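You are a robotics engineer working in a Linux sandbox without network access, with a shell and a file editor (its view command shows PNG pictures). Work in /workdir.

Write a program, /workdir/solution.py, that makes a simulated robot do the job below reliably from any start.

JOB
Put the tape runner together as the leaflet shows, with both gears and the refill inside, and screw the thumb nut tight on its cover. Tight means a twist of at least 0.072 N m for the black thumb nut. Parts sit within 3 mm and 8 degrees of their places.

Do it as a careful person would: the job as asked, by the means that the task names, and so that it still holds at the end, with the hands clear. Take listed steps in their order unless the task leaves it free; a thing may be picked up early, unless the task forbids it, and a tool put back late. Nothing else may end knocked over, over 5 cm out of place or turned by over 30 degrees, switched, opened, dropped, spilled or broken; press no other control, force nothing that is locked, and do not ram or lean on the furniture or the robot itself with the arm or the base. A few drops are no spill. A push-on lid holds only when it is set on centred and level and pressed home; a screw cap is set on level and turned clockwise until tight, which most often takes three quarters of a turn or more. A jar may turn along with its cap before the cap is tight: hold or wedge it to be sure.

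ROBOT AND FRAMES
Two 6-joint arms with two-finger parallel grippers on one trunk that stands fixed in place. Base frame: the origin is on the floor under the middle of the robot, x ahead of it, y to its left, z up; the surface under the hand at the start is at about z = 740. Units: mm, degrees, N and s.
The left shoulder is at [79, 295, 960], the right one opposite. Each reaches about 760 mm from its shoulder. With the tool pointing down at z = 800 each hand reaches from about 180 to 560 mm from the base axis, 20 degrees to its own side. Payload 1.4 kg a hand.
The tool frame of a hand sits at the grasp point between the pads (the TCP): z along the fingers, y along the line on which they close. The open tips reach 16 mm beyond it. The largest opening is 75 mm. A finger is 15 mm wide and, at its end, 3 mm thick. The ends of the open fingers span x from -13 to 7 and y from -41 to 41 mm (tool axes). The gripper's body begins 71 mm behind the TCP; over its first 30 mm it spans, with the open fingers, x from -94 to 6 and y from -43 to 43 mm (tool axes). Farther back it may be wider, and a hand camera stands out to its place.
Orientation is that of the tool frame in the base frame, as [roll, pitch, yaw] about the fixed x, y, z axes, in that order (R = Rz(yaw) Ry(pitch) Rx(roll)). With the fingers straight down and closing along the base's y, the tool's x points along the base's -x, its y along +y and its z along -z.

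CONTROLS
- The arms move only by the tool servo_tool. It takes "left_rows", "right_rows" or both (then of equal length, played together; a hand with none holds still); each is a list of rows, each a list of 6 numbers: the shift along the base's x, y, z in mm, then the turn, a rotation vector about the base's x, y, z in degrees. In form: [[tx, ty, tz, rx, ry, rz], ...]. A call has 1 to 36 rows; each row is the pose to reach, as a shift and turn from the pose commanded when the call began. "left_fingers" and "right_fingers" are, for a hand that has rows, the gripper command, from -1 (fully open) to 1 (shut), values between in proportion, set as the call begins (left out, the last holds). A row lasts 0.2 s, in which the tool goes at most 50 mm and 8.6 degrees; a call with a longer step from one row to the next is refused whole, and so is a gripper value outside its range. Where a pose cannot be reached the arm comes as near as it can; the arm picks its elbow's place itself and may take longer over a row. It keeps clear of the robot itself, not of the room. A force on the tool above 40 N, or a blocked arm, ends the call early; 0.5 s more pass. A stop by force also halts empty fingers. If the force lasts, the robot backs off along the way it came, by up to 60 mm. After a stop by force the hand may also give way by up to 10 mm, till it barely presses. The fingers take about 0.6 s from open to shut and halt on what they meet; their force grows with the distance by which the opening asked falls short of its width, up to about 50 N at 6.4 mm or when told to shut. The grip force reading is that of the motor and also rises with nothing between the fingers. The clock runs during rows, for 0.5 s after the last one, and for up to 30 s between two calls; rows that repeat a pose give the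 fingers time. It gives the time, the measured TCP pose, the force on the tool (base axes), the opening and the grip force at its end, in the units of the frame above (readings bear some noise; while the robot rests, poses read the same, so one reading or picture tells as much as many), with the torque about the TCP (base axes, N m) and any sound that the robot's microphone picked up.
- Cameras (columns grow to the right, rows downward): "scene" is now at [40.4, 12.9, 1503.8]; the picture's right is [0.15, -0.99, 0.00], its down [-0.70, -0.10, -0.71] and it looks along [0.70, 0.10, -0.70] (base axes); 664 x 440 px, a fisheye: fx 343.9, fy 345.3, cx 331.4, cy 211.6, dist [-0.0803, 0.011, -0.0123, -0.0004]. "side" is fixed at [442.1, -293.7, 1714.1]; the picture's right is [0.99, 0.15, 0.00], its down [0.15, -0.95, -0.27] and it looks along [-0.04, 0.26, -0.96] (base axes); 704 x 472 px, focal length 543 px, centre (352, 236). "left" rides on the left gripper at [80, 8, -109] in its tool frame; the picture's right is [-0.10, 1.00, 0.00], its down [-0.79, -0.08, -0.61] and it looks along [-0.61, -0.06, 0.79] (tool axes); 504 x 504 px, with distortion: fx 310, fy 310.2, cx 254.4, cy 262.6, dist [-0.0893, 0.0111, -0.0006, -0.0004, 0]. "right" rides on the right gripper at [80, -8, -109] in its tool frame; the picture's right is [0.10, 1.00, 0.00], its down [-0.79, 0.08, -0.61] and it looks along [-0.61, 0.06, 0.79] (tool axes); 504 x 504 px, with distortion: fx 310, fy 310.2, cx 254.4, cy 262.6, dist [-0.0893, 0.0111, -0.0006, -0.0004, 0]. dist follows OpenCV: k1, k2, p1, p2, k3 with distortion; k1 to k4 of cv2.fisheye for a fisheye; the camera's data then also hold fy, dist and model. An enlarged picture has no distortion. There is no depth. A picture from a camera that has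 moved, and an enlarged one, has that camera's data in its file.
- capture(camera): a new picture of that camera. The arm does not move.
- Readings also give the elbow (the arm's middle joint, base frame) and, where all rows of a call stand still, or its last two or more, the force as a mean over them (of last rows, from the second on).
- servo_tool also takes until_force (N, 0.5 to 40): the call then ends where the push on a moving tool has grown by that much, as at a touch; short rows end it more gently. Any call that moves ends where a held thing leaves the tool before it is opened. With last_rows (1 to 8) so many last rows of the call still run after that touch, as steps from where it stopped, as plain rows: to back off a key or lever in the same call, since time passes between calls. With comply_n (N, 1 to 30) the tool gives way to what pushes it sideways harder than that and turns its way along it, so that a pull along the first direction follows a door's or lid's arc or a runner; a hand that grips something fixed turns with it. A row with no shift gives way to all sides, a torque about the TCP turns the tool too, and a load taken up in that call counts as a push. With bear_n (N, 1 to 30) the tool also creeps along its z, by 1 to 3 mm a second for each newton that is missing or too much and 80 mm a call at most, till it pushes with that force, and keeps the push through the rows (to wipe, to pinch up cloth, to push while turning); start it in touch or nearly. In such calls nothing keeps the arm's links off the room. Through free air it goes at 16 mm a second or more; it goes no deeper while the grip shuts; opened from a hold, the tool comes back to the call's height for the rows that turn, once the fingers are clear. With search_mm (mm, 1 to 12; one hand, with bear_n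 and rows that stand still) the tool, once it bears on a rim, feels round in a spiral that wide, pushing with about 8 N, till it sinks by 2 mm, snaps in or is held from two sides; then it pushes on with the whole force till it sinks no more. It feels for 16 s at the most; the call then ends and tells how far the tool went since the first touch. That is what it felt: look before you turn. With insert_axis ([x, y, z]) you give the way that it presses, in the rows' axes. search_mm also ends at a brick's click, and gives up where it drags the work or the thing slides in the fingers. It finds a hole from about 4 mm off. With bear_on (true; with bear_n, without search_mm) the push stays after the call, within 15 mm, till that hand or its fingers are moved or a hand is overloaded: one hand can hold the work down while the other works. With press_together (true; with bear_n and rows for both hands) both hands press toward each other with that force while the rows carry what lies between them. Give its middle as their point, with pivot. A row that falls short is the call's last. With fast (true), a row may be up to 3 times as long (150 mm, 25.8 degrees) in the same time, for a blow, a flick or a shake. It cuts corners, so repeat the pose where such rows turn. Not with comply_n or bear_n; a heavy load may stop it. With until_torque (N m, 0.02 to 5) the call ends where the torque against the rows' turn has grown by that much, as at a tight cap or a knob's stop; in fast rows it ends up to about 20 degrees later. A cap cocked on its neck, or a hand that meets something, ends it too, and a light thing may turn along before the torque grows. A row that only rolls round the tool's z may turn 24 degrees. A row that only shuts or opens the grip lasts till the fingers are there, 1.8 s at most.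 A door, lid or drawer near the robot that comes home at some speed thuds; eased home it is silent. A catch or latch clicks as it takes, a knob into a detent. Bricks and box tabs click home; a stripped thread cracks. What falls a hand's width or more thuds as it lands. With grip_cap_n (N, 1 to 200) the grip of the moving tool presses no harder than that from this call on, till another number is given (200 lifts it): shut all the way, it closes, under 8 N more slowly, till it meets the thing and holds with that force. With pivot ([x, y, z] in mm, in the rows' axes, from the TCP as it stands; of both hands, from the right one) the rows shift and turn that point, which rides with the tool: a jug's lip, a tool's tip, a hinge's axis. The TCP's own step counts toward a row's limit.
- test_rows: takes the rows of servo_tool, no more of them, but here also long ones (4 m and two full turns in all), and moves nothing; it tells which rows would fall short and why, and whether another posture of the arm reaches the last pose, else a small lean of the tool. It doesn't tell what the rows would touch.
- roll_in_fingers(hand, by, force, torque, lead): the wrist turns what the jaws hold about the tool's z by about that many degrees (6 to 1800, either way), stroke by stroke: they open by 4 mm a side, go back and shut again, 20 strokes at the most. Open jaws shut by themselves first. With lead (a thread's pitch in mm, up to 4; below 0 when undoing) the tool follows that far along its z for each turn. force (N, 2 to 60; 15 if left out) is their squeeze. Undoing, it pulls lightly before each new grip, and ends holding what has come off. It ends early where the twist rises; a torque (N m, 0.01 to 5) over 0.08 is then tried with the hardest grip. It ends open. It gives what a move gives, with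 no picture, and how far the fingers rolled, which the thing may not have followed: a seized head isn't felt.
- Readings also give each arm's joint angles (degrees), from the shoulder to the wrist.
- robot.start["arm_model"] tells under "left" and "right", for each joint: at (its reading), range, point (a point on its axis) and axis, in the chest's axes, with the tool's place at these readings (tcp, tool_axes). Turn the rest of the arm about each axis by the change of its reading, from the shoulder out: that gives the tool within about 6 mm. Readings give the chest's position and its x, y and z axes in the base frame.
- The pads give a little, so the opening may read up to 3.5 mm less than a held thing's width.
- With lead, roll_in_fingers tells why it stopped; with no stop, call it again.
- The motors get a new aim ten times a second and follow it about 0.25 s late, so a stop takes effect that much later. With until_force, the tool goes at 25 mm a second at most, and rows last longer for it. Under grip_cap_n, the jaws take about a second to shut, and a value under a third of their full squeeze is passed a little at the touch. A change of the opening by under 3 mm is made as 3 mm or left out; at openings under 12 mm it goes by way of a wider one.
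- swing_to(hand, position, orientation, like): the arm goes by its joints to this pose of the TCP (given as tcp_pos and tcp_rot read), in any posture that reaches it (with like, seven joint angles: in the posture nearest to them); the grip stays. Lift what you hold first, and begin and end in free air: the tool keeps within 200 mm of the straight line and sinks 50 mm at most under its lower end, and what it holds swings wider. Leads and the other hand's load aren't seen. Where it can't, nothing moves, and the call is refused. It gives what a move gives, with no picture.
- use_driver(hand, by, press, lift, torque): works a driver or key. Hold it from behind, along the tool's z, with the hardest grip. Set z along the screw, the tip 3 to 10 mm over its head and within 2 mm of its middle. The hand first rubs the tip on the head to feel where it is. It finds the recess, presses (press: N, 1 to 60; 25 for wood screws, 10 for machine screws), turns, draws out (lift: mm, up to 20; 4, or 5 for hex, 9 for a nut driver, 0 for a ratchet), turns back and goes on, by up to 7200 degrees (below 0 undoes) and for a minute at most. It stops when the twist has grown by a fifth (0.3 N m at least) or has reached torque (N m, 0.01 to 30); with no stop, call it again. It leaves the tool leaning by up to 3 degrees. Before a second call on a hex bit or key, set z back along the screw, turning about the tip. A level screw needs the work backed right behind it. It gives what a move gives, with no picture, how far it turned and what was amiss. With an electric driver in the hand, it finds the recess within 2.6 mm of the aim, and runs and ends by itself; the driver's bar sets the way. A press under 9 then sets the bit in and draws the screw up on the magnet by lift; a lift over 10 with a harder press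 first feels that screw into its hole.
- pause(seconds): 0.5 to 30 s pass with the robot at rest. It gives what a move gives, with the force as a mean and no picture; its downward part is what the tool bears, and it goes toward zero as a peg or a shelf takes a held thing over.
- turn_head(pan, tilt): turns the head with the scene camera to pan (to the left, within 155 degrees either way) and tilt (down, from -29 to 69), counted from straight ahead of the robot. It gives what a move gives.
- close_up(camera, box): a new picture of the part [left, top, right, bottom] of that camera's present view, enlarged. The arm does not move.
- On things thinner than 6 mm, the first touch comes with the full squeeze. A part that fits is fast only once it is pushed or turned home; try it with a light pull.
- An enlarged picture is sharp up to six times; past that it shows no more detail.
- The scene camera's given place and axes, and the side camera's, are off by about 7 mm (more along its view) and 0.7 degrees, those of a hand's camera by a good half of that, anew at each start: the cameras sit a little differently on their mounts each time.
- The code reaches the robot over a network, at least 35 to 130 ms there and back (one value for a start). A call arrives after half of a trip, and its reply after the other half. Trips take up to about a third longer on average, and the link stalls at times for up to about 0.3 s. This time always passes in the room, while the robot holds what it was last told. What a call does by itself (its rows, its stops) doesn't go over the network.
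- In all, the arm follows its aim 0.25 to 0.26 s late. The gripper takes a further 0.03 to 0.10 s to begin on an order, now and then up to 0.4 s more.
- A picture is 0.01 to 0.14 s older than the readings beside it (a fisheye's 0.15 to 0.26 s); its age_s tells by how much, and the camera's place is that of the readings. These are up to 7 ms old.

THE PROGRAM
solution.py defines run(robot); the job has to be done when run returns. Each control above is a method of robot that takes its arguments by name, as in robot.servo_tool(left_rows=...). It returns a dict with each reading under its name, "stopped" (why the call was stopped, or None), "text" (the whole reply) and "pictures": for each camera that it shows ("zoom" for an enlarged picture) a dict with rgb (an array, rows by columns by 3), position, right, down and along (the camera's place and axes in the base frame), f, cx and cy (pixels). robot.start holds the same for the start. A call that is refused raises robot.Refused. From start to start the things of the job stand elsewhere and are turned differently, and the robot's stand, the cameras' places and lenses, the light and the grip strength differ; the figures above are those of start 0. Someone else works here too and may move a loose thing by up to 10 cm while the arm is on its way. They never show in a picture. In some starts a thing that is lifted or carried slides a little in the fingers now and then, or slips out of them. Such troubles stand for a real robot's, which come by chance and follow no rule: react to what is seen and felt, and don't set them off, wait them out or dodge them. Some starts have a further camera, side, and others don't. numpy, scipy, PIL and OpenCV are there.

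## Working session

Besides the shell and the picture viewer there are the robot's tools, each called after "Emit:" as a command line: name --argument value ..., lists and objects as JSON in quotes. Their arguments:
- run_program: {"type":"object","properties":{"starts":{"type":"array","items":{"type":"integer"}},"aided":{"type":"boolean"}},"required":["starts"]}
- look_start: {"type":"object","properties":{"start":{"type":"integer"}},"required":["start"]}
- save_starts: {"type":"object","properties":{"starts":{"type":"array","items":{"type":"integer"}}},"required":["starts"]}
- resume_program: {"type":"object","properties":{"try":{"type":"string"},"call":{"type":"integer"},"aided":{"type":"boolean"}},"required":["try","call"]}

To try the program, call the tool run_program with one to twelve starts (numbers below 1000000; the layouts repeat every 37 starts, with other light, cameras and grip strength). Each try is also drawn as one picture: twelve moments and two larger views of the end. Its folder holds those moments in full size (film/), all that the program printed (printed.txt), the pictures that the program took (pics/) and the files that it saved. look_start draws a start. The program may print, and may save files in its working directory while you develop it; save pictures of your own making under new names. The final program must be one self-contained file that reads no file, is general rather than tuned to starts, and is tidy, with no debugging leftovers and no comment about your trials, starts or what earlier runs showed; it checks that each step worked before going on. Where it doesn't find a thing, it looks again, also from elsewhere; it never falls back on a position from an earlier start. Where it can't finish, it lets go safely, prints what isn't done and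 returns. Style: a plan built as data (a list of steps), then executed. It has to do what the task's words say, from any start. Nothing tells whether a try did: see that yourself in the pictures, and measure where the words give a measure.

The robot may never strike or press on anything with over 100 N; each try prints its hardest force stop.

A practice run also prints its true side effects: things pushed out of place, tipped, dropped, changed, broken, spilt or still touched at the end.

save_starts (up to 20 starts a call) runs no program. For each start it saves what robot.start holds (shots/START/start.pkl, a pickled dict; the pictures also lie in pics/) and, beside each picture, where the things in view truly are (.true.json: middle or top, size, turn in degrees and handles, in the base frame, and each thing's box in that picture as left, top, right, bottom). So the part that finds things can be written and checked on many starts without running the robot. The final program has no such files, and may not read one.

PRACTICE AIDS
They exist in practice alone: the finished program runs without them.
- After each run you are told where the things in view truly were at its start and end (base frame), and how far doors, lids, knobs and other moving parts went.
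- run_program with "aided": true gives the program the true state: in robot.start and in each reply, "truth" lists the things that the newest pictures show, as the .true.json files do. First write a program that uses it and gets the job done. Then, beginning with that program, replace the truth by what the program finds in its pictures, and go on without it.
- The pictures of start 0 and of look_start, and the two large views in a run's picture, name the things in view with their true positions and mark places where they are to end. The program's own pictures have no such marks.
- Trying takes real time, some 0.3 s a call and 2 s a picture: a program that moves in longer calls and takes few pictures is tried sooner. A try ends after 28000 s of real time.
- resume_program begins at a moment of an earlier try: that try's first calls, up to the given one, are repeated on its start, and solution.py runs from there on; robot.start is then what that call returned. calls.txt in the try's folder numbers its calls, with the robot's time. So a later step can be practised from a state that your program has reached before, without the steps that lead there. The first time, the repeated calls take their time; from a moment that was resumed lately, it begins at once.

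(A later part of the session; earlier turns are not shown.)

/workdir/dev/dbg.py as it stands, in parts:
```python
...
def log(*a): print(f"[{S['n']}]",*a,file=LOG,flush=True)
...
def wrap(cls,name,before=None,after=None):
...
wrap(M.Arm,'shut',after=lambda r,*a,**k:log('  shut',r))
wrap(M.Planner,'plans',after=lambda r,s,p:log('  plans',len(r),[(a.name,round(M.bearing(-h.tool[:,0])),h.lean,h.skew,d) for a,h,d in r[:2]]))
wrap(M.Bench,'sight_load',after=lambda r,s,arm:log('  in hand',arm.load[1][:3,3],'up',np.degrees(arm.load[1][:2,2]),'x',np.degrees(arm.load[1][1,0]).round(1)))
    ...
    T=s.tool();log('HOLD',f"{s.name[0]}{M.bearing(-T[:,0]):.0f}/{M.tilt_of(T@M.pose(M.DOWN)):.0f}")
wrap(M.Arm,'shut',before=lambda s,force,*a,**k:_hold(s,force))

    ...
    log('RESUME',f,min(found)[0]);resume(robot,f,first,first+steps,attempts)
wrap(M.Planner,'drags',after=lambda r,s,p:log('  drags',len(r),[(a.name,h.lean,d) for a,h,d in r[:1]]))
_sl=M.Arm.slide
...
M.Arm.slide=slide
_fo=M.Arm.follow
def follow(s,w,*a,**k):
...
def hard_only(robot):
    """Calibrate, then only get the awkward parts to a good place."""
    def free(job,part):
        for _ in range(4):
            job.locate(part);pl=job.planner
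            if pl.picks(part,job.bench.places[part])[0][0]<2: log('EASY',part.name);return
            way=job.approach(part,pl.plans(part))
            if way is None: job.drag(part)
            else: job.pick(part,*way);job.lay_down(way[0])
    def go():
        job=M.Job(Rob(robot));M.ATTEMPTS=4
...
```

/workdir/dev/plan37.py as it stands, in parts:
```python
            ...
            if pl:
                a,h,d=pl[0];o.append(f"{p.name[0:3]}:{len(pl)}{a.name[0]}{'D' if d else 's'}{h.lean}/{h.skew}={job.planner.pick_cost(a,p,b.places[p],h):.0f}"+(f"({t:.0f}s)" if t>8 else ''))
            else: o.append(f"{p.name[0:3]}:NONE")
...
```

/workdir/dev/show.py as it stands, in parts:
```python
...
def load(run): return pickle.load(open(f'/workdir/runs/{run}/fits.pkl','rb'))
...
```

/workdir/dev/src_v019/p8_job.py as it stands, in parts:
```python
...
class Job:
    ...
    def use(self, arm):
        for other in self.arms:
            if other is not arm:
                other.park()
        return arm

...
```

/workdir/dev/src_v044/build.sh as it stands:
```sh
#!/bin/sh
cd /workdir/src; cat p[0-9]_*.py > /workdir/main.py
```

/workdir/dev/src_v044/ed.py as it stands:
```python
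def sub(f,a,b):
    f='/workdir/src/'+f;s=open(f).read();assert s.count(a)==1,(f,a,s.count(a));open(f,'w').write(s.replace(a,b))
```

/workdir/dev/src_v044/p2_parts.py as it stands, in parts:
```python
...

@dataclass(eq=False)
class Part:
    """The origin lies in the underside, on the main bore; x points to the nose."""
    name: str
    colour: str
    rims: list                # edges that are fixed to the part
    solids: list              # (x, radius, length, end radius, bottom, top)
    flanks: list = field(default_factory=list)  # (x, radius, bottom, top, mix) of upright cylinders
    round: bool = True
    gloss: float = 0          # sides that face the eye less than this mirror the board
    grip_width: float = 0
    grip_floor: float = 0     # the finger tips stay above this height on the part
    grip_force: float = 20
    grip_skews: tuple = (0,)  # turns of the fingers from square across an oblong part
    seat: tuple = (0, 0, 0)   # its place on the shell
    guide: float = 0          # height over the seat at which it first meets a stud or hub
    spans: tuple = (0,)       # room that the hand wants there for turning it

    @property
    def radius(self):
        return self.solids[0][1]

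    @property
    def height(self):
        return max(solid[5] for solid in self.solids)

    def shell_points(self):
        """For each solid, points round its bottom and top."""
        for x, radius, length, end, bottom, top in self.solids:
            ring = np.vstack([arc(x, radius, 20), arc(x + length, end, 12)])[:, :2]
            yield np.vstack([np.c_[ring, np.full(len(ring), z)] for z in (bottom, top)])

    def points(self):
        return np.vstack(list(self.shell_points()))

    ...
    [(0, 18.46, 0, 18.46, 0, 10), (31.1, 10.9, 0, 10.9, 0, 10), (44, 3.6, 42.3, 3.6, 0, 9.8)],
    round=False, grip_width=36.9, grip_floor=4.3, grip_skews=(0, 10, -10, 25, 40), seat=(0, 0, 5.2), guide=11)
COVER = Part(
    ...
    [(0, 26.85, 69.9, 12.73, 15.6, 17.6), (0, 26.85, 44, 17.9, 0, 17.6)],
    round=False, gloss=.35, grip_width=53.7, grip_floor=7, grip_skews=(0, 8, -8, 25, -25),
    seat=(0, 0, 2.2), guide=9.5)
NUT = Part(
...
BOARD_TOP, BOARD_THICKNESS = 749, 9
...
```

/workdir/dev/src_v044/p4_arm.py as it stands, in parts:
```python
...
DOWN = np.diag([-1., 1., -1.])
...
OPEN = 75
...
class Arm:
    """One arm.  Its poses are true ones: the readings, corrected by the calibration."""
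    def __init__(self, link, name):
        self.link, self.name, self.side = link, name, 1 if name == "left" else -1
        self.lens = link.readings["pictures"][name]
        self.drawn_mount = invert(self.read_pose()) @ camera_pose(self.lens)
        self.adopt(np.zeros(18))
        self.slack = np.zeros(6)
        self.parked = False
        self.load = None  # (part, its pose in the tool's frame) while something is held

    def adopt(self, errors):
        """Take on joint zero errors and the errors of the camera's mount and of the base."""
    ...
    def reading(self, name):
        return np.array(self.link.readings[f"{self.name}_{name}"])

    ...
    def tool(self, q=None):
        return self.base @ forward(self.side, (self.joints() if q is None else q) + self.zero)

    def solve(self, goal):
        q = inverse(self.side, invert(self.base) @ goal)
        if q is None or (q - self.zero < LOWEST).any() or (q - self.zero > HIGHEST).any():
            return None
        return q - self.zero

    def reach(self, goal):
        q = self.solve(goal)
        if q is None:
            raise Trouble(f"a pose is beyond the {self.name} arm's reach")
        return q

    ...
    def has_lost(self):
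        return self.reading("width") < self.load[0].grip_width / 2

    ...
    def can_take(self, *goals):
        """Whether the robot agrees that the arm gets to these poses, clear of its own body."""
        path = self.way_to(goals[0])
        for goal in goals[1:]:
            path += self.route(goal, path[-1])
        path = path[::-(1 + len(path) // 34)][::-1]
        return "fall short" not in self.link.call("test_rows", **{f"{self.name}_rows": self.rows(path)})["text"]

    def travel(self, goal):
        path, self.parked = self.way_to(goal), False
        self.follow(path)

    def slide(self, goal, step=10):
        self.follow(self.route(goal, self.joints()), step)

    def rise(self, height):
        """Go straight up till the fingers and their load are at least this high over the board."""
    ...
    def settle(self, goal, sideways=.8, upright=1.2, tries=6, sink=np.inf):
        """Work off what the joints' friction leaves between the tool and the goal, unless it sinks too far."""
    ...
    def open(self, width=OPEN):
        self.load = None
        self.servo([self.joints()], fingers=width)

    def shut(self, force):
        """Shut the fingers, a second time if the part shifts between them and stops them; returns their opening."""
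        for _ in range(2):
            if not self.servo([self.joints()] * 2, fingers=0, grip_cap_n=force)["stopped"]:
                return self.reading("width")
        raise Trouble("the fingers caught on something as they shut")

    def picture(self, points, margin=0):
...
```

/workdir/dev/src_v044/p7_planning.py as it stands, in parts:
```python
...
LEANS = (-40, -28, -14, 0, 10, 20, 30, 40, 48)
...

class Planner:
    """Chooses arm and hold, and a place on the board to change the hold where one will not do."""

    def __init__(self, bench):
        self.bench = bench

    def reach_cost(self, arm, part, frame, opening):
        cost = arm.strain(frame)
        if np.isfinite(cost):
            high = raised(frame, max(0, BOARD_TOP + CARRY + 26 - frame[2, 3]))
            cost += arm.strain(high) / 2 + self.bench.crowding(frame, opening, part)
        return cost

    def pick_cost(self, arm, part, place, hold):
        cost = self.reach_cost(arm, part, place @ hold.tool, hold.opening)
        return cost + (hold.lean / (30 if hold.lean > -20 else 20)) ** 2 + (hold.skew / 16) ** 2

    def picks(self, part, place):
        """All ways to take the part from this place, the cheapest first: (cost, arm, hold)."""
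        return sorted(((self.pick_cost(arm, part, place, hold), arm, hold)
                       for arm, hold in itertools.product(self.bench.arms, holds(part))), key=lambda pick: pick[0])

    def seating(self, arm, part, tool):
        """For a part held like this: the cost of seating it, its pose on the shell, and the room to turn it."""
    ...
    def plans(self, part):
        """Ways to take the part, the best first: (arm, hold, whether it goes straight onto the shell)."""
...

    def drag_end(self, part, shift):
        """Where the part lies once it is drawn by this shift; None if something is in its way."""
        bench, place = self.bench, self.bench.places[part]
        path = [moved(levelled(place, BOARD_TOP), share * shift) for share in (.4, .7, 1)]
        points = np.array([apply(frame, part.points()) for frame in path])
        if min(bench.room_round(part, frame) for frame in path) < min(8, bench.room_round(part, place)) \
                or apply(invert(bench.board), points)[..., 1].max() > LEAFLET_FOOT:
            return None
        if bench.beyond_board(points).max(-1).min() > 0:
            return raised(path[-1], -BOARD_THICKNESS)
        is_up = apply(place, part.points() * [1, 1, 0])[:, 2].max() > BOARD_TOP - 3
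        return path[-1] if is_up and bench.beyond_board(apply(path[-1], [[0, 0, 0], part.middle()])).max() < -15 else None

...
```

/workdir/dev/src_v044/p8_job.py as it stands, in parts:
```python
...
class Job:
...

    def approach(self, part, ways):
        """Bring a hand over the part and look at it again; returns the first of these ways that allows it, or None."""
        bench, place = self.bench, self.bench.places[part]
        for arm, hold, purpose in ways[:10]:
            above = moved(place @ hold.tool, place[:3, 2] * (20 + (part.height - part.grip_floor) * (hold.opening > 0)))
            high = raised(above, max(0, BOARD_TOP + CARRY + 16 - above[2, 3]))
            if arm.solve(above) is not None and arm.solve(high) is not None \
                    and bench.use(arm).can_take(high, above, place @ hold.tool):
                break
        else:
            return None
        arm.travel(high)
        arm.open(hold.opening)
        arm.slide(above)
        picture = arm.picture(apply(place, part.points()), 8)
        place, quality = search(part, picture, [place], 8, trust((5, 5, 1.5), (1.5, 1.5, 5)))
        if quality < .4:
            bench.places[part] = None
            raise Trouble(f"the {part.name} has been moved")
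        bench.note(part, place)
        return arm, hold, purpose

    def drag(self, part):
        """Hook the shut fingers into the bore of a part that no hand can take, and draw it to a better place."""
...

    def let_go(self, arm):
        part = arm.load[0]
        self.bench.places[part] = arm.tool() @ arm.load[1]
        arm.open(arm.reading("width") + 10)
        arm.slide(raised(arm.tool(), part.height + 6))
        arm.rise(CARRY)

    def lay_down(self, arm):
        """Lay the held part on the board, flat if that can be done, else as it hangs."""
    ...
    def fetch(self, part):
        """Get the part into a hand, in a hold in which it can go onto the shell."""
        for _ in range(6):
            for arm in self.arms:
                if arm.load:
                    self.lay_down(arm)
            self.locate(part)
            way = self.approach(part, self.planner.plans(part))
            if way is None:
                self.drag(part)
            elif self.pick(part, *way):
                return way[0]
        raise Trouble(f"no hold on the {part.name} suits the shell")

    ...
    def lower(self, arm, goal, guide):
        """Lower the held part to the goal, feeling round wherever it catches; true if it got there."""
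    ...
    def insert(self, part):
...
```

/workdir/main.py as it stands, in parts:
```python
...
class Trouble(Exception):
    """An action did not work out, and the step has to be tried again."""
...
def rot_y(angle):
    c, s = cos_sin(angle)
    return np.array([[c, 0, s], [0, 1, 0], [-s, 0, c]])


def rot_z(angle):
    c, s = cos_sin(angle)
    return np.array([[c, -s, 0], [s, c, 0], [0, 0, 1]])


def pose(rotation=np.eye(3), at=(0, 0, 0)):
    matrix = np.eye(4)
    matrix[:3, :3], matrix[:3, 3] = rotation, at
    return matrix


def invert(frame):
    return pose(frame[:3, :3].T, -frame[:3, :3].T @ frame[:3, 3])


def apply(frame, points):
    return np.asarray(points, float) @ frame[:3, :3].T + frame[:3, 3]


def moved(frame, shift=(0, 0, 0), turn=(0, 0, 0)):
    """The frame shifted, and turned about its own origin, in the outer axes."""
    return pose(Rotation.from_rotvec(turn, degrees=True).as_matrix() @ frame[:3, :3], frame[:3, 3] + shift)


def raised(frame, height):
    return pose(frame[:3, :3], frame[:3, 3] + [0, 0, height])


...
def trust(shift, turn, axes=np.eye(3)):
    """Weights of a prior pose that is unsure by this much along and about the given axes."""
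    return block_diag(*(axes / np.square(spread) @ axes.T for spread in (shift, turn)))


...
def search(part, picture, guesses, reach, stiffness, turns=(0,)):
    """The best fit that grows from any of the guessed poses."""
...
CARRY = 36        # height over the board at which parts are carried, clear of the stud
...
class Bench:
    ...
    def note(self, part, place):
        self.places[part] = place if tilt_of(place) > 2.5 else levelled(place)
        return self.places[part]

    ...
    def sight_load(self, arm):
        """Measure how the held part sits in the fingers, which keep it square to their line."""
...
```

View /workdir/v/f.png

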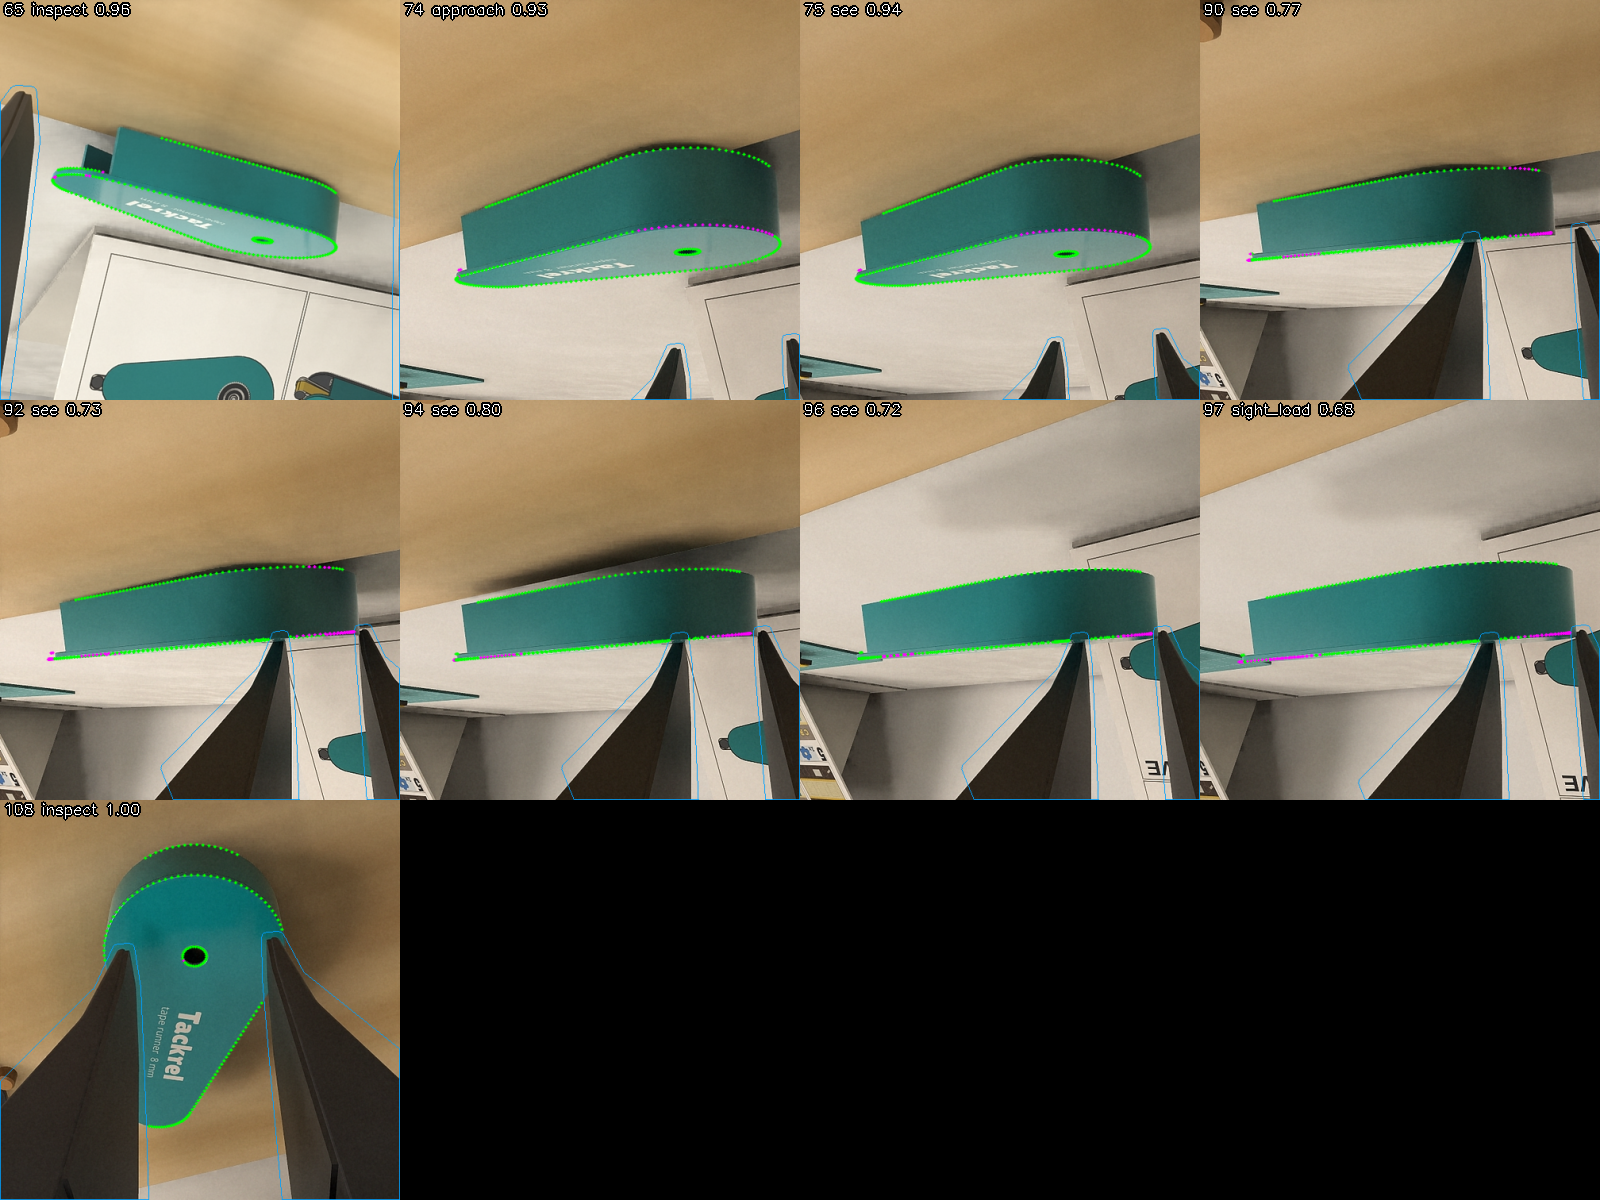

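```bash
cd /workdir/src; cat ed.py; python3 - <<'E'
from ed import sub
import re
sub('p2_parts.py','''    grip_skews: tuple = (0,)  # turns of the fingers from square across an oblong part
''','''    grip_skews: tuple = (0,)  # turns of the fingers from square across an oblong part
    bore: float = 0           # radius of the bore by which an oblong part can be pinched
''')
sub('p2_parts.py','''grip_skews=(0, 10, -10, 25, 40), seat=(0, 0, 5.2), guide=11)''','''grip_skews=(0, 10, -10, 25, 40), bore=7.58,
    seat=(0, 0, 5.2), guide=11)''')
sub('p2_parts.py','''grip_skews=(0, 8, -8, 25, -25),
''','''grip_skews=(0, 8, -8, 25, -25), bore=3.58,
''')
s=open('p7_planning.py').read()
a=s.index('@dataclass\nclass Hold');b=s.index('class Planner')
s=s[:a]+'''@dataclass
class Hold:
    """A way to hold a part, with the tool's pose in the part's frame."""
    tool: np.ndarray
    lean: float
    skew: float
    opening: float
    width: float
    cost: float
    in_bore: int = 0  # for a pinch, the side of the finger that is in the bore


def holds(part):
    """Holds across the part.  Leaning the hand about the fingers' line adds reach."""
    for yaw, skew, lean in itertools.product(range(0, 360, 15 if part.round else 180), part.grip_skews, LEANS):
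        rotation = rot_z(yaw + skew) @ rot_y(-lean) @ DOWN
        tip = np.array([1 + max(lean, 0) / 12, 0, 16])
        lowest = min(rotation[2] @ ([x, 0, 16] - tip) for x in (-4.5, 7))
        yield Hold(pose(rotation, [0, 0, part.grip_floor - lowest] - rotation @ tip), lean, skew,
                   min(OPEN, part.grip_width + 14 + abs(skew) / 3), part.grip_width,
                   (lean / (30 if lean > -20 else 20)) ** 2 + (skew / 16) ** 2)


def pinches(part):
    """Holds with a corner of one finger in the bore and the other finger behind the part; they reach farthest."""
    opening, depth = part.radius + 4, min(4.5, .8 * part.bore)
    for skew, lean, side in itertools.product(range(-90, 91, 15), (30, 38, 45, 52, 58), (1, -1) if part.bore else ()):
        rotation = rot_z(skew - 90 * side) @ rot_y(-lean) @ DOWN
        corner = rotation @ [7, side * (opening / 2 + 1.5), 16]
        yield Hold(pose(rotation, [0, 0, part.height - depth] - corner), lean, 0, opening, part.radius - part.bore,
                   3 + (skew / 50) ** 2 + ((lean - 42) / 12) ** 2, side)


'''+s[b:]
s=s[:s.index('    def drag_end')].rstrip()+'\n\n\n'
open('p7_planning.py','w').write(s)
sub('p7_planning.py','''        cost = self.reach_cost(arm, part, place @ hold.tool, hold.opening)
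        return cost + (hold.lean / (30 if hold.lean > -20 else 20)) ** 2 + (hold.skew / 16) ** 2
''','''        return hold.cost + self.reach_cost(arm, part, place @ hold.tool, hold.opening)
''')
sub('p7_planning.py','''        return sorted(((self.pick_cost(arm, part, place, hold), arm, hold)
                       for arm, hold in itertools.product(self.bench.arms, holds(part))), key=lambda pick: pick[0])
''','''        ways = itertools.product(self.bench.arms, [*holds(part), *pinches(part)])
        return sorted(((self.pick_cost(arm, part, place, hold), arm, hold) for arm, hold in ways), key=lambda pick: pick[0])
''')
s=open('p8_job.py').read()
a=s.index('    def approach');b=s.index('    def let_go')
s=s[:a]+'''    def approach(self, part):
        """Bring a hand over the part and look at it again; returns the plan that this was done for."""
        bench, place = self.bench, self.bench.places[part]
        for arm, hold, direct in self.planner.plans(part)[:10]:
            above = moved(place @ hold.tool, place[:3, 2] * (part.height - part.grip_floor + 20))
            high = raised(above, max(0, BOARD_TOP + CARRY + 16 - above[2, 3]))
            if arm.solve(above) is not None and arm.solve(high) is not None \\
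                    and bench.use(arm).can_take(high, above, place @ hold.tool):
                break
        else:
            raise Trouble(f"no hand gets at the {part.name} where it lies")
        arm.travel(high)
        arm.open(hold.opening)
        arm.slide(above)
        picture = arm.picture(apply(place, part.points()), 8)
        place, quality = search(part, picture, [place], 8, trust((5, 5, 1.5), (1.5, 1.5, 5)))
        if quality < .4:
            bench.places[part] = None
            raise Trouble(f"the {part.name} has been moved")
        bench.note(part, place)
        return arm, hold, direct

    def pick(self, part, arm, hold):
        place = self.bench.places[part]
        goal = place @ hold.tool
        over = moved(goal, place[:3, 2] * (part.height - part.grip_floor + 4))
        arm.slide(over)
        arm.settle(over, 1.2, 3, 3)
        if hold.in_bore:
            self.lower(arm, goal, 3)
        else:
            arm.slide(raised(goal, 1), 5)
            if np.linalg.norm(arm.settle(goal, 1, 1)[:3]) > 3.5:
                raise Trouble(f"the fingers did not get round the {part.name}")
        if not -5 < arm.shut(part.grip_force) - hold.width < 3 + abs(hold.skew) / 3:
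            raise Trouble(f"the fingers missed the {part.name}")
        in_hand = invert(arm.tool()) @ place
        in_hand[1, 3] = hold.in_bore * (part.radius + part.bore) / 2
        arm.load = part, in_hand
        arm.rise(CARRY)
        self.bench.sight_load(arm)

'''+s[b:]
open('p8_job.py','w').write(s)
sub('p8_job.py','''            way = self.approach(part, self.planner.plans(part))
            if way is None:
                self.drag(part)
            elif self.pick(part, *way):
                return way[0]
''','''            arm, hold, direct = self.approach(part)
            self.pick(part, arm, hold)
            if direct and np.isfinite(self.planner.seating(arm, part, invert(arm.load[1]))[0]):
                return arm
''')
sub('p8_job.py','for _ in range(6):\n            for arm in self.arms:','for _ in range(4):\n            for arm in self.arms:')
sub('p4_arm.py','''        return self.reading("width") < self.load[0].grip_width / 2''','''        return self.reading("width") < self.gripped / 2''')
sub('p4_arm.py','''        self.load = None  # (part, its pose in the tool's frame) while something is held
''','''        self.load = None  # (part, its pose in the tool's frame) while something is held
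        self.gripped = 0  # the opening at which the fingers last shut
''')
sub('p4_arm.py','''grip_cap_n=force)["stopped"]:
                return self.reading("width")
''','''grip_cap_n=force)["stopped"]:
                self.gripped = self.reading("width")
                return self.gripped
''')
E
sh build.sh; cd ..; python3 - <<'E'
s=open('dev/dbg.py').read()
a=s.index("wrap(M.Planner,'drags'");b=s.index("_fo=M.Arm.follow")
s=s[:a]+s[b:]
s=s.replace("""            way=job.approach(part,pl.plans(part))
            if way is None: job.drag(part)
            else: job.pick(part,*way);job.lay_down(way[0])
""","""            arm,hold,_=job.approach(part);job.pick(part,arm,hold);job.lay_down(arm)
""").replace("                job.drag(part)\n","                arm,hold,_=job.approach(part);job.pick(part,arm,hold);job.lay_down(arm)\n")
s=s.replace("h.lean,h.skew,d) for a,h,d in r[:2]","h.lean,h.skew,h.in_bore,d) for a,h,d in r[:2]")
s=s.replace("wrap(M.Arm,'shut',before=","wrap(M.Job,'pick',before=lambda s,p,a,h:h.in_bore and log('EASY?PINCH'))\nwrap(M.Arm,'shut',before=")
open('dev/dbg.py','w').write(s)
s=open('dev/plan37.py').read()
s=s.replace("{'D' if d else 's'}","{'D' if d else 'P' if h.in_bore else 's'}")
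open('dev/plan37.py','w').write(s)
E
python3 dev/plan37.py 0 1 3 4 5 6 7 10 15 18 19 22 24 25 30 34 36
cat > solution.py <<'E'
import sys; sys.path.insert(0,'/workdir/dev')
from dbg import *
def run(robot): hard_only(robot)
E
```

```text
def sub(f,a,b):
    f='/workdir/src/'+f;s=open(f).read();assert s.count(a)==1,(f,a,s.count(a));open(f,'w').write(s.replace(a,b))
0 red:140lD0/0=0 blu:48rD20/0=0 ref:6lD0/0=0 cov:13lP45/0=3 thu:121lD0/0=0
1 red:120lD0/0=0 blu:73rD-14/0=0 ref:12lP45/0=3 cov:12rD20/0=1 thu:128lD0/0=0
3 red:91lD-14/0=0 blu:65lD20/0=0 ref:10lD20/0=1 cov:9rP52/0=4 thu:70lD20/0=0
4 red:99lD0/0=0 blu:113lD0/0=0 ref:5lD10/-10=1 cov:12lP45/0=3 thu:38rs20/0=0
5 red:126lD0/0=0 blu:37rD-14/0=0 ref:2lD0/-10=2 cov:12lP45/0=3 thu:114lD10/0=0
6 red:163lD0/0=0 blu:5lD-14/0=2 ref:20lD0/0=0 cov:12rP45/0=3 thu:148lD0/0=0
7 red:111lD0/0=0 blu:139lD0/0=0 ref:14ls20/0=0 cov:12lP45/0=3 thu:95lD0/0=0
10 red:37rD30/0=1 blu:80lD20/0=0 ref:12ls20/0=0 cov:12rP45/0=3 thu:61lD20/0=0
15 red:98lD20/0=0 blu:41rD20/0=0 ref:12lP45/0=3 cov:12rs10/0=0 thu:90lD20/0=0
18 red:100lD0/0=0 blu:87lD-14/0=0 ref:12lP45/0=3 cov:10rP52/0=4 thu:71lD10/0=0
19 red:93lD20/0=0 blu:39rD20/0=0 ref:7lD30/0=1 cov:8rP52/0=4 thu:91lD20/0=0
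22 red:134rD0/0=0 blu:87rD0/0=0 ref:12lP45/0=3 cov:12ls30/0=1 thu:105rD10/0=0
24 red:49lD20/0=0 blu:82rD20/0=0 ref:12ls20/0=0 cov:12rP45/0=3 thu:95lD20/0=0
25 red:86lD-14/0=0 blu:29lD20/0=0 ref:3lP52/0=4 cov:12rs-14/0=0 thu:61lD20/0=0
30 red:168rD0/0=0 blu:76rD0/0=0 ref:16lP45/0=3 cov:19rD0/0=0 thu:149rD0/0=0
34 red:86lD0/0=0 blu:46lD20/0=1 ref:4lD10/-10=1 cov:12lP45/0=3 thu:89lD0/0=0
36 red:91lD0/0=0 blu:70lD0/0=1 ref:12lD20/0=0 cov:12rs40/0=2 thu:60lD10/0=0
```

Emit:
run_program --starts '[111,112,114,116,129,130,136,145]' --aided true

```text
start 111: the program ran to its end; ended at 149 s after 107 calls; force stops 0; side effects: none; picture: runs/047_start111/film.png
truly, at the start (base frame, mm): large red gear middle [368.0, 25.0, 756.0], turned -95.0 degrees; small blue gear middle [534.0, -192.0, 756.0], turned 167.0 degrees; tape refill middle [367.0, 210.0, 754.0], turned -31.0 degrees; teal runner cover middle [621.0, 55.0, 757.0], turned -71.0 degrees; black thumb nut middle [300.0, 65.0, 754.0], turned -96.0 degrees; grey runner shell middle [462.0, 75.0, 762.0], turned -45.0 degrees; runner parts board middle [435.0, 53.0, 747.0], turned -45.0 degrees; tape runner leaflet middle [609.0, 308.0, 873.0], turned -48.0 degrees
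truly, at the end (base frame, mm): large red gear middle [368.0, 25.0, 756.0], turned -95.0 degrees; small blue gear middle [534.0, -192.0, 756.0], turned 167.0 degrees; tape refill middle [367.0, 210.0, 754.0], turned -31.0 degrees; teal runner cover middle [433.0, -42.0, 758.0], turned -103.0 degrees; black thumb nut middle [300.0, 65.0, 754.0], turned -96.0 degrees; runner parts board middle [435.0, 53.0, 747.0], turned -45.0 degrees; grey runner shell middle [462.0, 75.0, 762.0], turned -45.0 degrees; tape runner leaflet middle [609.0, 308.0, 873.0], turned -48.0 degrees

start 112: the program ran to its end; ended at 150 s after 109 calls; force stops 0; side effects: none; picture: runs/047_start112/film.png
truly, at the start (base frame, mm): large red gear middle [359.0, 141.0, 756.0], turned 165.0 degrees; small blue gear middle [397.0, -254.0, 747.0], turned -143.0 degrees; tape refill middle [549.0, 152.0, 745.0], turned -96.0 degrees; teal runner cover middle [510.0, -111.0, 758.0], turned -55.0 degrees; black thumb nut middle [313.0, 59.0, 754.0], turned -23.0 degrees; runner parts board middle [395.0, 80.0, 747.0], turned -90.0 degrees; grey runner shell middle [430.0, 76.0, 762.0], turned -90.0 degrees; red foam heart middle [537.0, -489.0, 754.0], turned -90.0 degrees; foam sticker f middle [540.0, -423.0, 754.0], turned -90.0 degrees; foam sticker o middle [540.0, -555.0, 754.0], turned -90.0 degrees; tape runner leaflet middle [708.0, 76.0, 873.0], turned -96.0 degrees; foam sticker c middle [618.0, -489.0, 754.0], turned -90.0 degrees; foam sticker p middle [618.0, -423.0, 754.0], turned -90.0 degrees
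truly, at the end (base frame, mm): large red gear middle [359.0, 141.0, 756.0], turned 165.0 degrees; small blue gear middle [397.0, -254.0, 747.0], turned -143.0 degrees; tape refill middle [370.0, -50.0, 754.0], turned -62.0 degrees; teal runner cover middle [510.0, -111.0, 758.0], turned -55.0 degrees; black thumb nut middle [313.0, 59.0, 754.0], turned -23.0 degrees; grey runner shell middle [430.0, 76.0, 762.0], turned -90.0 degrees; runner parts board middle [395.0, 80.0, 747.0], turned -90.0 degrees; tape runner leaflet middle [708.0, 76.0, 873.0], turned -96.0 degrees; red foam heart middle [537.0, -489.0, 754.0], turned -90.0 degrees; foam sticker f middle [540.0, -423.0, 754.0], turned -90.0 degrees; foam sticker o middle [540.0, -555.0, 754.0], turned -90.0 degrees; foam sticker p middle [618.0, -423.0, 754.0], turned -90.0 degrees; foam sticker c middle [618.0, -489.0, 754.0], turned -90.0 degrees; foam sticker n middle [618.0, -555.0, 754.0], turned -90.0 degrees; foam sticker r middle [696.0, -423.0, 754.0], turned -90.0 degrees

start 114: the program ran to its end; ended at 195 s after 148 calls; force stops 0; side effects: none; picture: runs/047_start114/film.png
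truly, at the start (base frame, mm): large red gear middle [411.0, 149.0, 756.0], turned -66.0 degrees; small blue gear middle [369.0, -105.0, 756.0], turned 102.0 degrees; tape refill middle [544.0, 303.0, 752.0], turned 99.0 degrees; teal runner cover middle [637.0, -47.0, 755.0], turned -97.0 degrees; black thumb nut middle [427.0, 4.0, 754.0], turned 170.0 degrees; runner parts board middle [495.0, 30.0, 747.0], turned -90.0 degrees; grey runner shell middle [530.0, 26.0, 762.0], turned -90.0 degrees; foam sticker f middle [640.0, -473.0, 754.0], turned -90.0 degrees; red foam heart middle [637.0, -539.0, 754.0], turned -90.0 degrees; foam sticker o middle [640.0, -605.0, 754.0], turned -90.0 degrees
truly, at the end (base frame, mm): large red gear middle [411.0, 149.0, 756.0], turned -66.0 degrees; small blue gear middle [369.0, -105.0, 756.0], turned 102.0 degrees; tape refill middle [544.0, 303.0, 752.0], turned 99.0 degrees; teal runner cover middle [454.0, -99.0, 758.0], turned -91.0 degrees; black thumb nut middle [427.0, 4.0, 754.0], turned 170.0 degrees; runner parts board middle [495.0, 30.0, 747.0], turned -90.0 degrees; grey runner shell middle [530.0, 26.0, 762.0], turned -90.0 degrees; tape runner leaflet middle [794.0, 152.0, 873.0], turned -87.0 degrees; foam sticker f middle [640.0, -473.0, 754.0], turned -90.0 degrees; red foam heart middle [637.0, -539.0, 754.0], turned -90.0 degrees; foam sticker o middle [640.0, -605.0, 754.0], turned -90.0 degrees
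Trying to free cover: the cover slipped out of the fingers.

start 116: the program ran to its end; ended at 143 s after 108 calls; force stops 0; side effects: none; picture: runs/047_start116/film.png
truly, at the start (base frame, mm): large red gear middle [399.0, -74.0, 756.0], turned -154.0 degrees; small blue gear middle [309.0, 78.0, 753.0], turned 49.0 degrees; tape refill middle [560.0, 223.0, 754.0], turned 111.0 degrees; teal runner cover middle [586.0, 71.0, 755.0], turned 87.0 degrees; black thumb nut middle [367.0, 76.0, 754.0], turned 41.0 degrees; runner parts board middle [445.0, 30.0, 747.0], turned -90.0 degrees; grey runner shell middle [480.0, 26.0, 762.0], turned -90.0 degrees
truly, at the end (base frame, mm): large red gear middle [399.0, -74.0, 756.0], turned -154.0 degrees; small blue gear middle [309.0, 78.0, 753.0], turned 49.0 degrees; tape refill middle [560.0, 223.0, 754.0], turned 111.0 degrees; teal runner cover middle [472.0, 178.0, 758.0], turned 1.0 degrees; black thumb nut middle [367.0, 76.0, 754.0], turned 41.0 degrees; grey runner shell middle [480.0, 26.0, 762.0], turned -90.0 degrees; runner parts board middle [445.0, 30.0, 747.0], turned -90.0 degrees; tape runner leaflet middle [773.0, 96.0, 873.0], turned -86.0 degrees; foam sticker f middle [590.0, -473.0, 754.0], turned -90.0 degrees; red foam heart middle [587.0, -539.0, 754.0], turned -90.0 degrees; foam sticker o middle [590.0, -605.0, 754.0], turned -90.0 degrees

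start 129: the program ran to its end; ended at 208 s after 142 calls; force stops 0; side effects: none; picture: runs/047_start129/film.png
truly, at the start (base frame, mm): large red gear middle [409.0, 130.0, 756.0], turned -166.0 degrees; small blue gear middle [428.0, -72.0, 756.0], turned -54.0 degrees; tape refill middle [654.0, 297.0, 745.0], turned 92.0 degrees; teal runner cover middle [637.0, -42.0, 755.0], turned 96.0 degrees; black thumb nut middle [443.0, 43.0, 754.0], turned 152.0 degrees; runner parts board middle [495.0, 80.0, 747.0], turned -90.0 degrees; grey runner shell middle [530.0, 76.0, 762.0], turned -90.0 degrees; foam sticker f middle [640.0, -423.0, 754.0], turned -90.0 degrees; red foam heart middle [637.0, -489.0, 754.0], turned -90.0 degrees
truly, at the end (base frame, mm): large red gear middle [409.0, 130.0, 756.0], turned -166.0 degrees; small blue gear middle [428.0, -72.0, 756.0], turned -54.0 degrees; tape refill middle [442.0, 228.0, 754.0], turned 2.0 degrees; teal runner cover middle [528.0, -21.0, 758.0], turned 1.0 degrees; black thumb nut middle [443.0, 43.0, 754.0], turned 152.0 degrees; runner parts board middle [495.0, 80.0, 747.0], turned -90.0 degrees; grey runner shell middle [530.0, 76.0, 762.0], turned -90.0 degrees; tape runner leaflet middle [808.0, 112.0, 873.0], turned -93.0 degrees; red foam heart middle [637.0, -489.0, 754.0], turned -90.0 degrees; foam sticker f middle [640.0, -423.0, 754.0], turned -90.0 degrees; foam sticker o middle [640.0, -555.0, 754.0], turned -90.0 degrees

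start 130: the program ran to its end; ended at 201 s after 149 calls; force stops 0; side effects: none; picture: runs/047_start130/film.png
truly, at the start (base frame, mm): large red gear middle [447.0, 2.0, 756.0], turned 179.0 degrees; small blue gear middle [427.0, -277.0, 752.0], turned 27.0 degrees; tape refill middle [575.0, 196.0, 754.0], turned 53.0 degrees; teal runner cover middle [624.0, -95.0, 756.0], turned -88.0 degrees; black thumb nut middle [425.0, 64.0, 754.0], turned 129.0 degrees; runner parts board middle [495.0, -20.0, 747.0], turned -90.0 degrees; grey runner shell middle [530.0, -24.0, 762.0], turned -90.0 degrees
truly, at the end (base frame, mm): large red gear middle [447.0, 2.0, 756.0], turned 180.0 degrees; small blue gear middle [427.0, -277.0, 752.0], turned 27.0 degrees; tape refill middle [575.0, 196.0, 754.0], turned 53.0 degrees; teal runner cover middle [427.0, -87.0, 758.0], turned -150.0 degrees; black thumb nut middle [425.0, 64.0, 754.0], turned 129.0 degrees; runner parts board middle [495.0, -20.0, 747.0], turned -90.0 degrees; grey runner shell middle [530.0, -24.0, 762.0], turned -90.0 degrees; tape runner leaflet middle [812.0, -9.0, 873.0], turned -79.0 degrees
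Trying to free cover: the fingers missed the cover.

start 136: the program ran to its end; ended at 133 s after 96 calls; force stops 0; side effects: none; picture: runs/047_start136/film.png
truly, at the start (base frame, mm): large red gear middle [429.0, -19.0, 756.0], turned 34.0 degrees; small blue gear middle [358.0, -148.0, 752.0], turned 125.0 degrees; tape refill middle [636.0, 194.0, 750.0], turned 87.0 degrees; teal runner cover middle [589.0, -180.0, 758.0], turned 83.0 degrees; black thumb nut middle [407.0, 134.0, 754.0], turned -178.0 degrees; runner parts board middle [495.0, 30.0, 747.0], turned -90.0 degrees; grey runner shell middle [530.0, 26.0, 762.0], turned -90.0 degrees
truly, at the end (base frame, mm): large red gear middle [429.0, -19.0, 756.0], turned 34.0 degrees; small blue gear middle [358.0, -148.0, 752.0], turned 125.0 degrees; tape refill middle [636.0, 194.0, 750.0], turned 87.0 degrees; teal runner cover middle [589.0, -180.0, 758.0], turned 83.0 degrees; black thumb nut middle [407.0, 134.0, 754.0], turned -178.0 degrees; runner parts board middle [495.0, 30.0, 747.0], turned -90.0 degrees; grey runner shell middle [530.0, 26.0, 762.0], turned -90.0 degrees; foam sticker f middle [640.0, -473.0, 754.0], turned -90.0 degrees; foam sticker p middle [718.0, -473.0, 754.0], turned -90.0 degrees; red foam heart middle [637.0, -539.0, 754.0], turned -90.0 degrees; tape runner leaflet middle [796.0, 43.0, 873.0], turned -89.0 degrees; foam sticker r middle [796.0, -473.0, 754.0], turned -90.0 degrees; foam sticker c middle [718.0, -539.0, 754.0], turned -90.0 degrees; foam sticker o middle [640.0, -605.0, 754.0], turned -90.0 degrees
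Trying to free refill: no hand gets at the refill where it lies.
Trying to free refill: no hand gets at the refill where it lies.
Trying to free refill: no hand gets at the refill where it lies.
Trying to free refill: no hand gets at the refill where it lies.

start 145: the program ran to its end; ended at 236 s after 180 calls; force stops 0; side effects: none; picture: runs/047_start145/film.png
truly, at the start (base frame, mm): large red gear middle [468.0, -21.0, 756.0], turned 175.0 degrees; small blue gear middle [320.0, -187.0, 747.0], turned 165.0 degrees; tape refill middle [519.0, 331.0, 754.0], turned 152.0 degrees; teal runner cover middle [584.0, 64.0, 756.0], turned 77.0 degrees; black thumb nut middle [375.0, 143.0, 754.0], turned -123.0 degrees; runner parts board middle [445.0, 80.0, 747.0], turned -90.0 degrees; grey runner shell middle [480.0, 76.0, 762.0], turned -90.0 degrees
truly, at the end (base frame, mm): large red gear middle [468.0, -21.0, 756.0], turned 175.0 degrees; small blue gear middle [320.0, -187.0, 747.0], turned 165.0 degrees; tape refill middle [519.0, 331.0, 754.0], turned 152.0 degrees; teal runner cover middle [470.0, 241.0, 758.0], turned 31.0 degrees; black thumb nut middle [375.0, 143.0, 754.0], turned -123.0 degrees; grey runner shell middle [480.0, 76.0, 762.0], turned -90.0 degrees; runner parts board middle [445.0, 80.0, 747.0], turned -90.0 degrees; tape runner leaflet middle [762.0, 11.0, 873.0], turned -93.0 degrees; red foam heart middle [587.0, -489.0, 754.0], turned -90.0 degrees; foam sticker f middle [590.0, -423.0, 754.0], turned -90.0 degrees; foam sticker o middle [590.0, -555.0, 754.0], turned -90.0 degrees; foam sticker c middle [668.0, -489.0, 754.0], turned -90.0 degrees; foam sticker p middle [668.0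, -423.0, 754.0], turned -90.0 degrees
Trying to free cover: the fingers missed the cover.
Trying to free cover: the fingers missed the cover.
```

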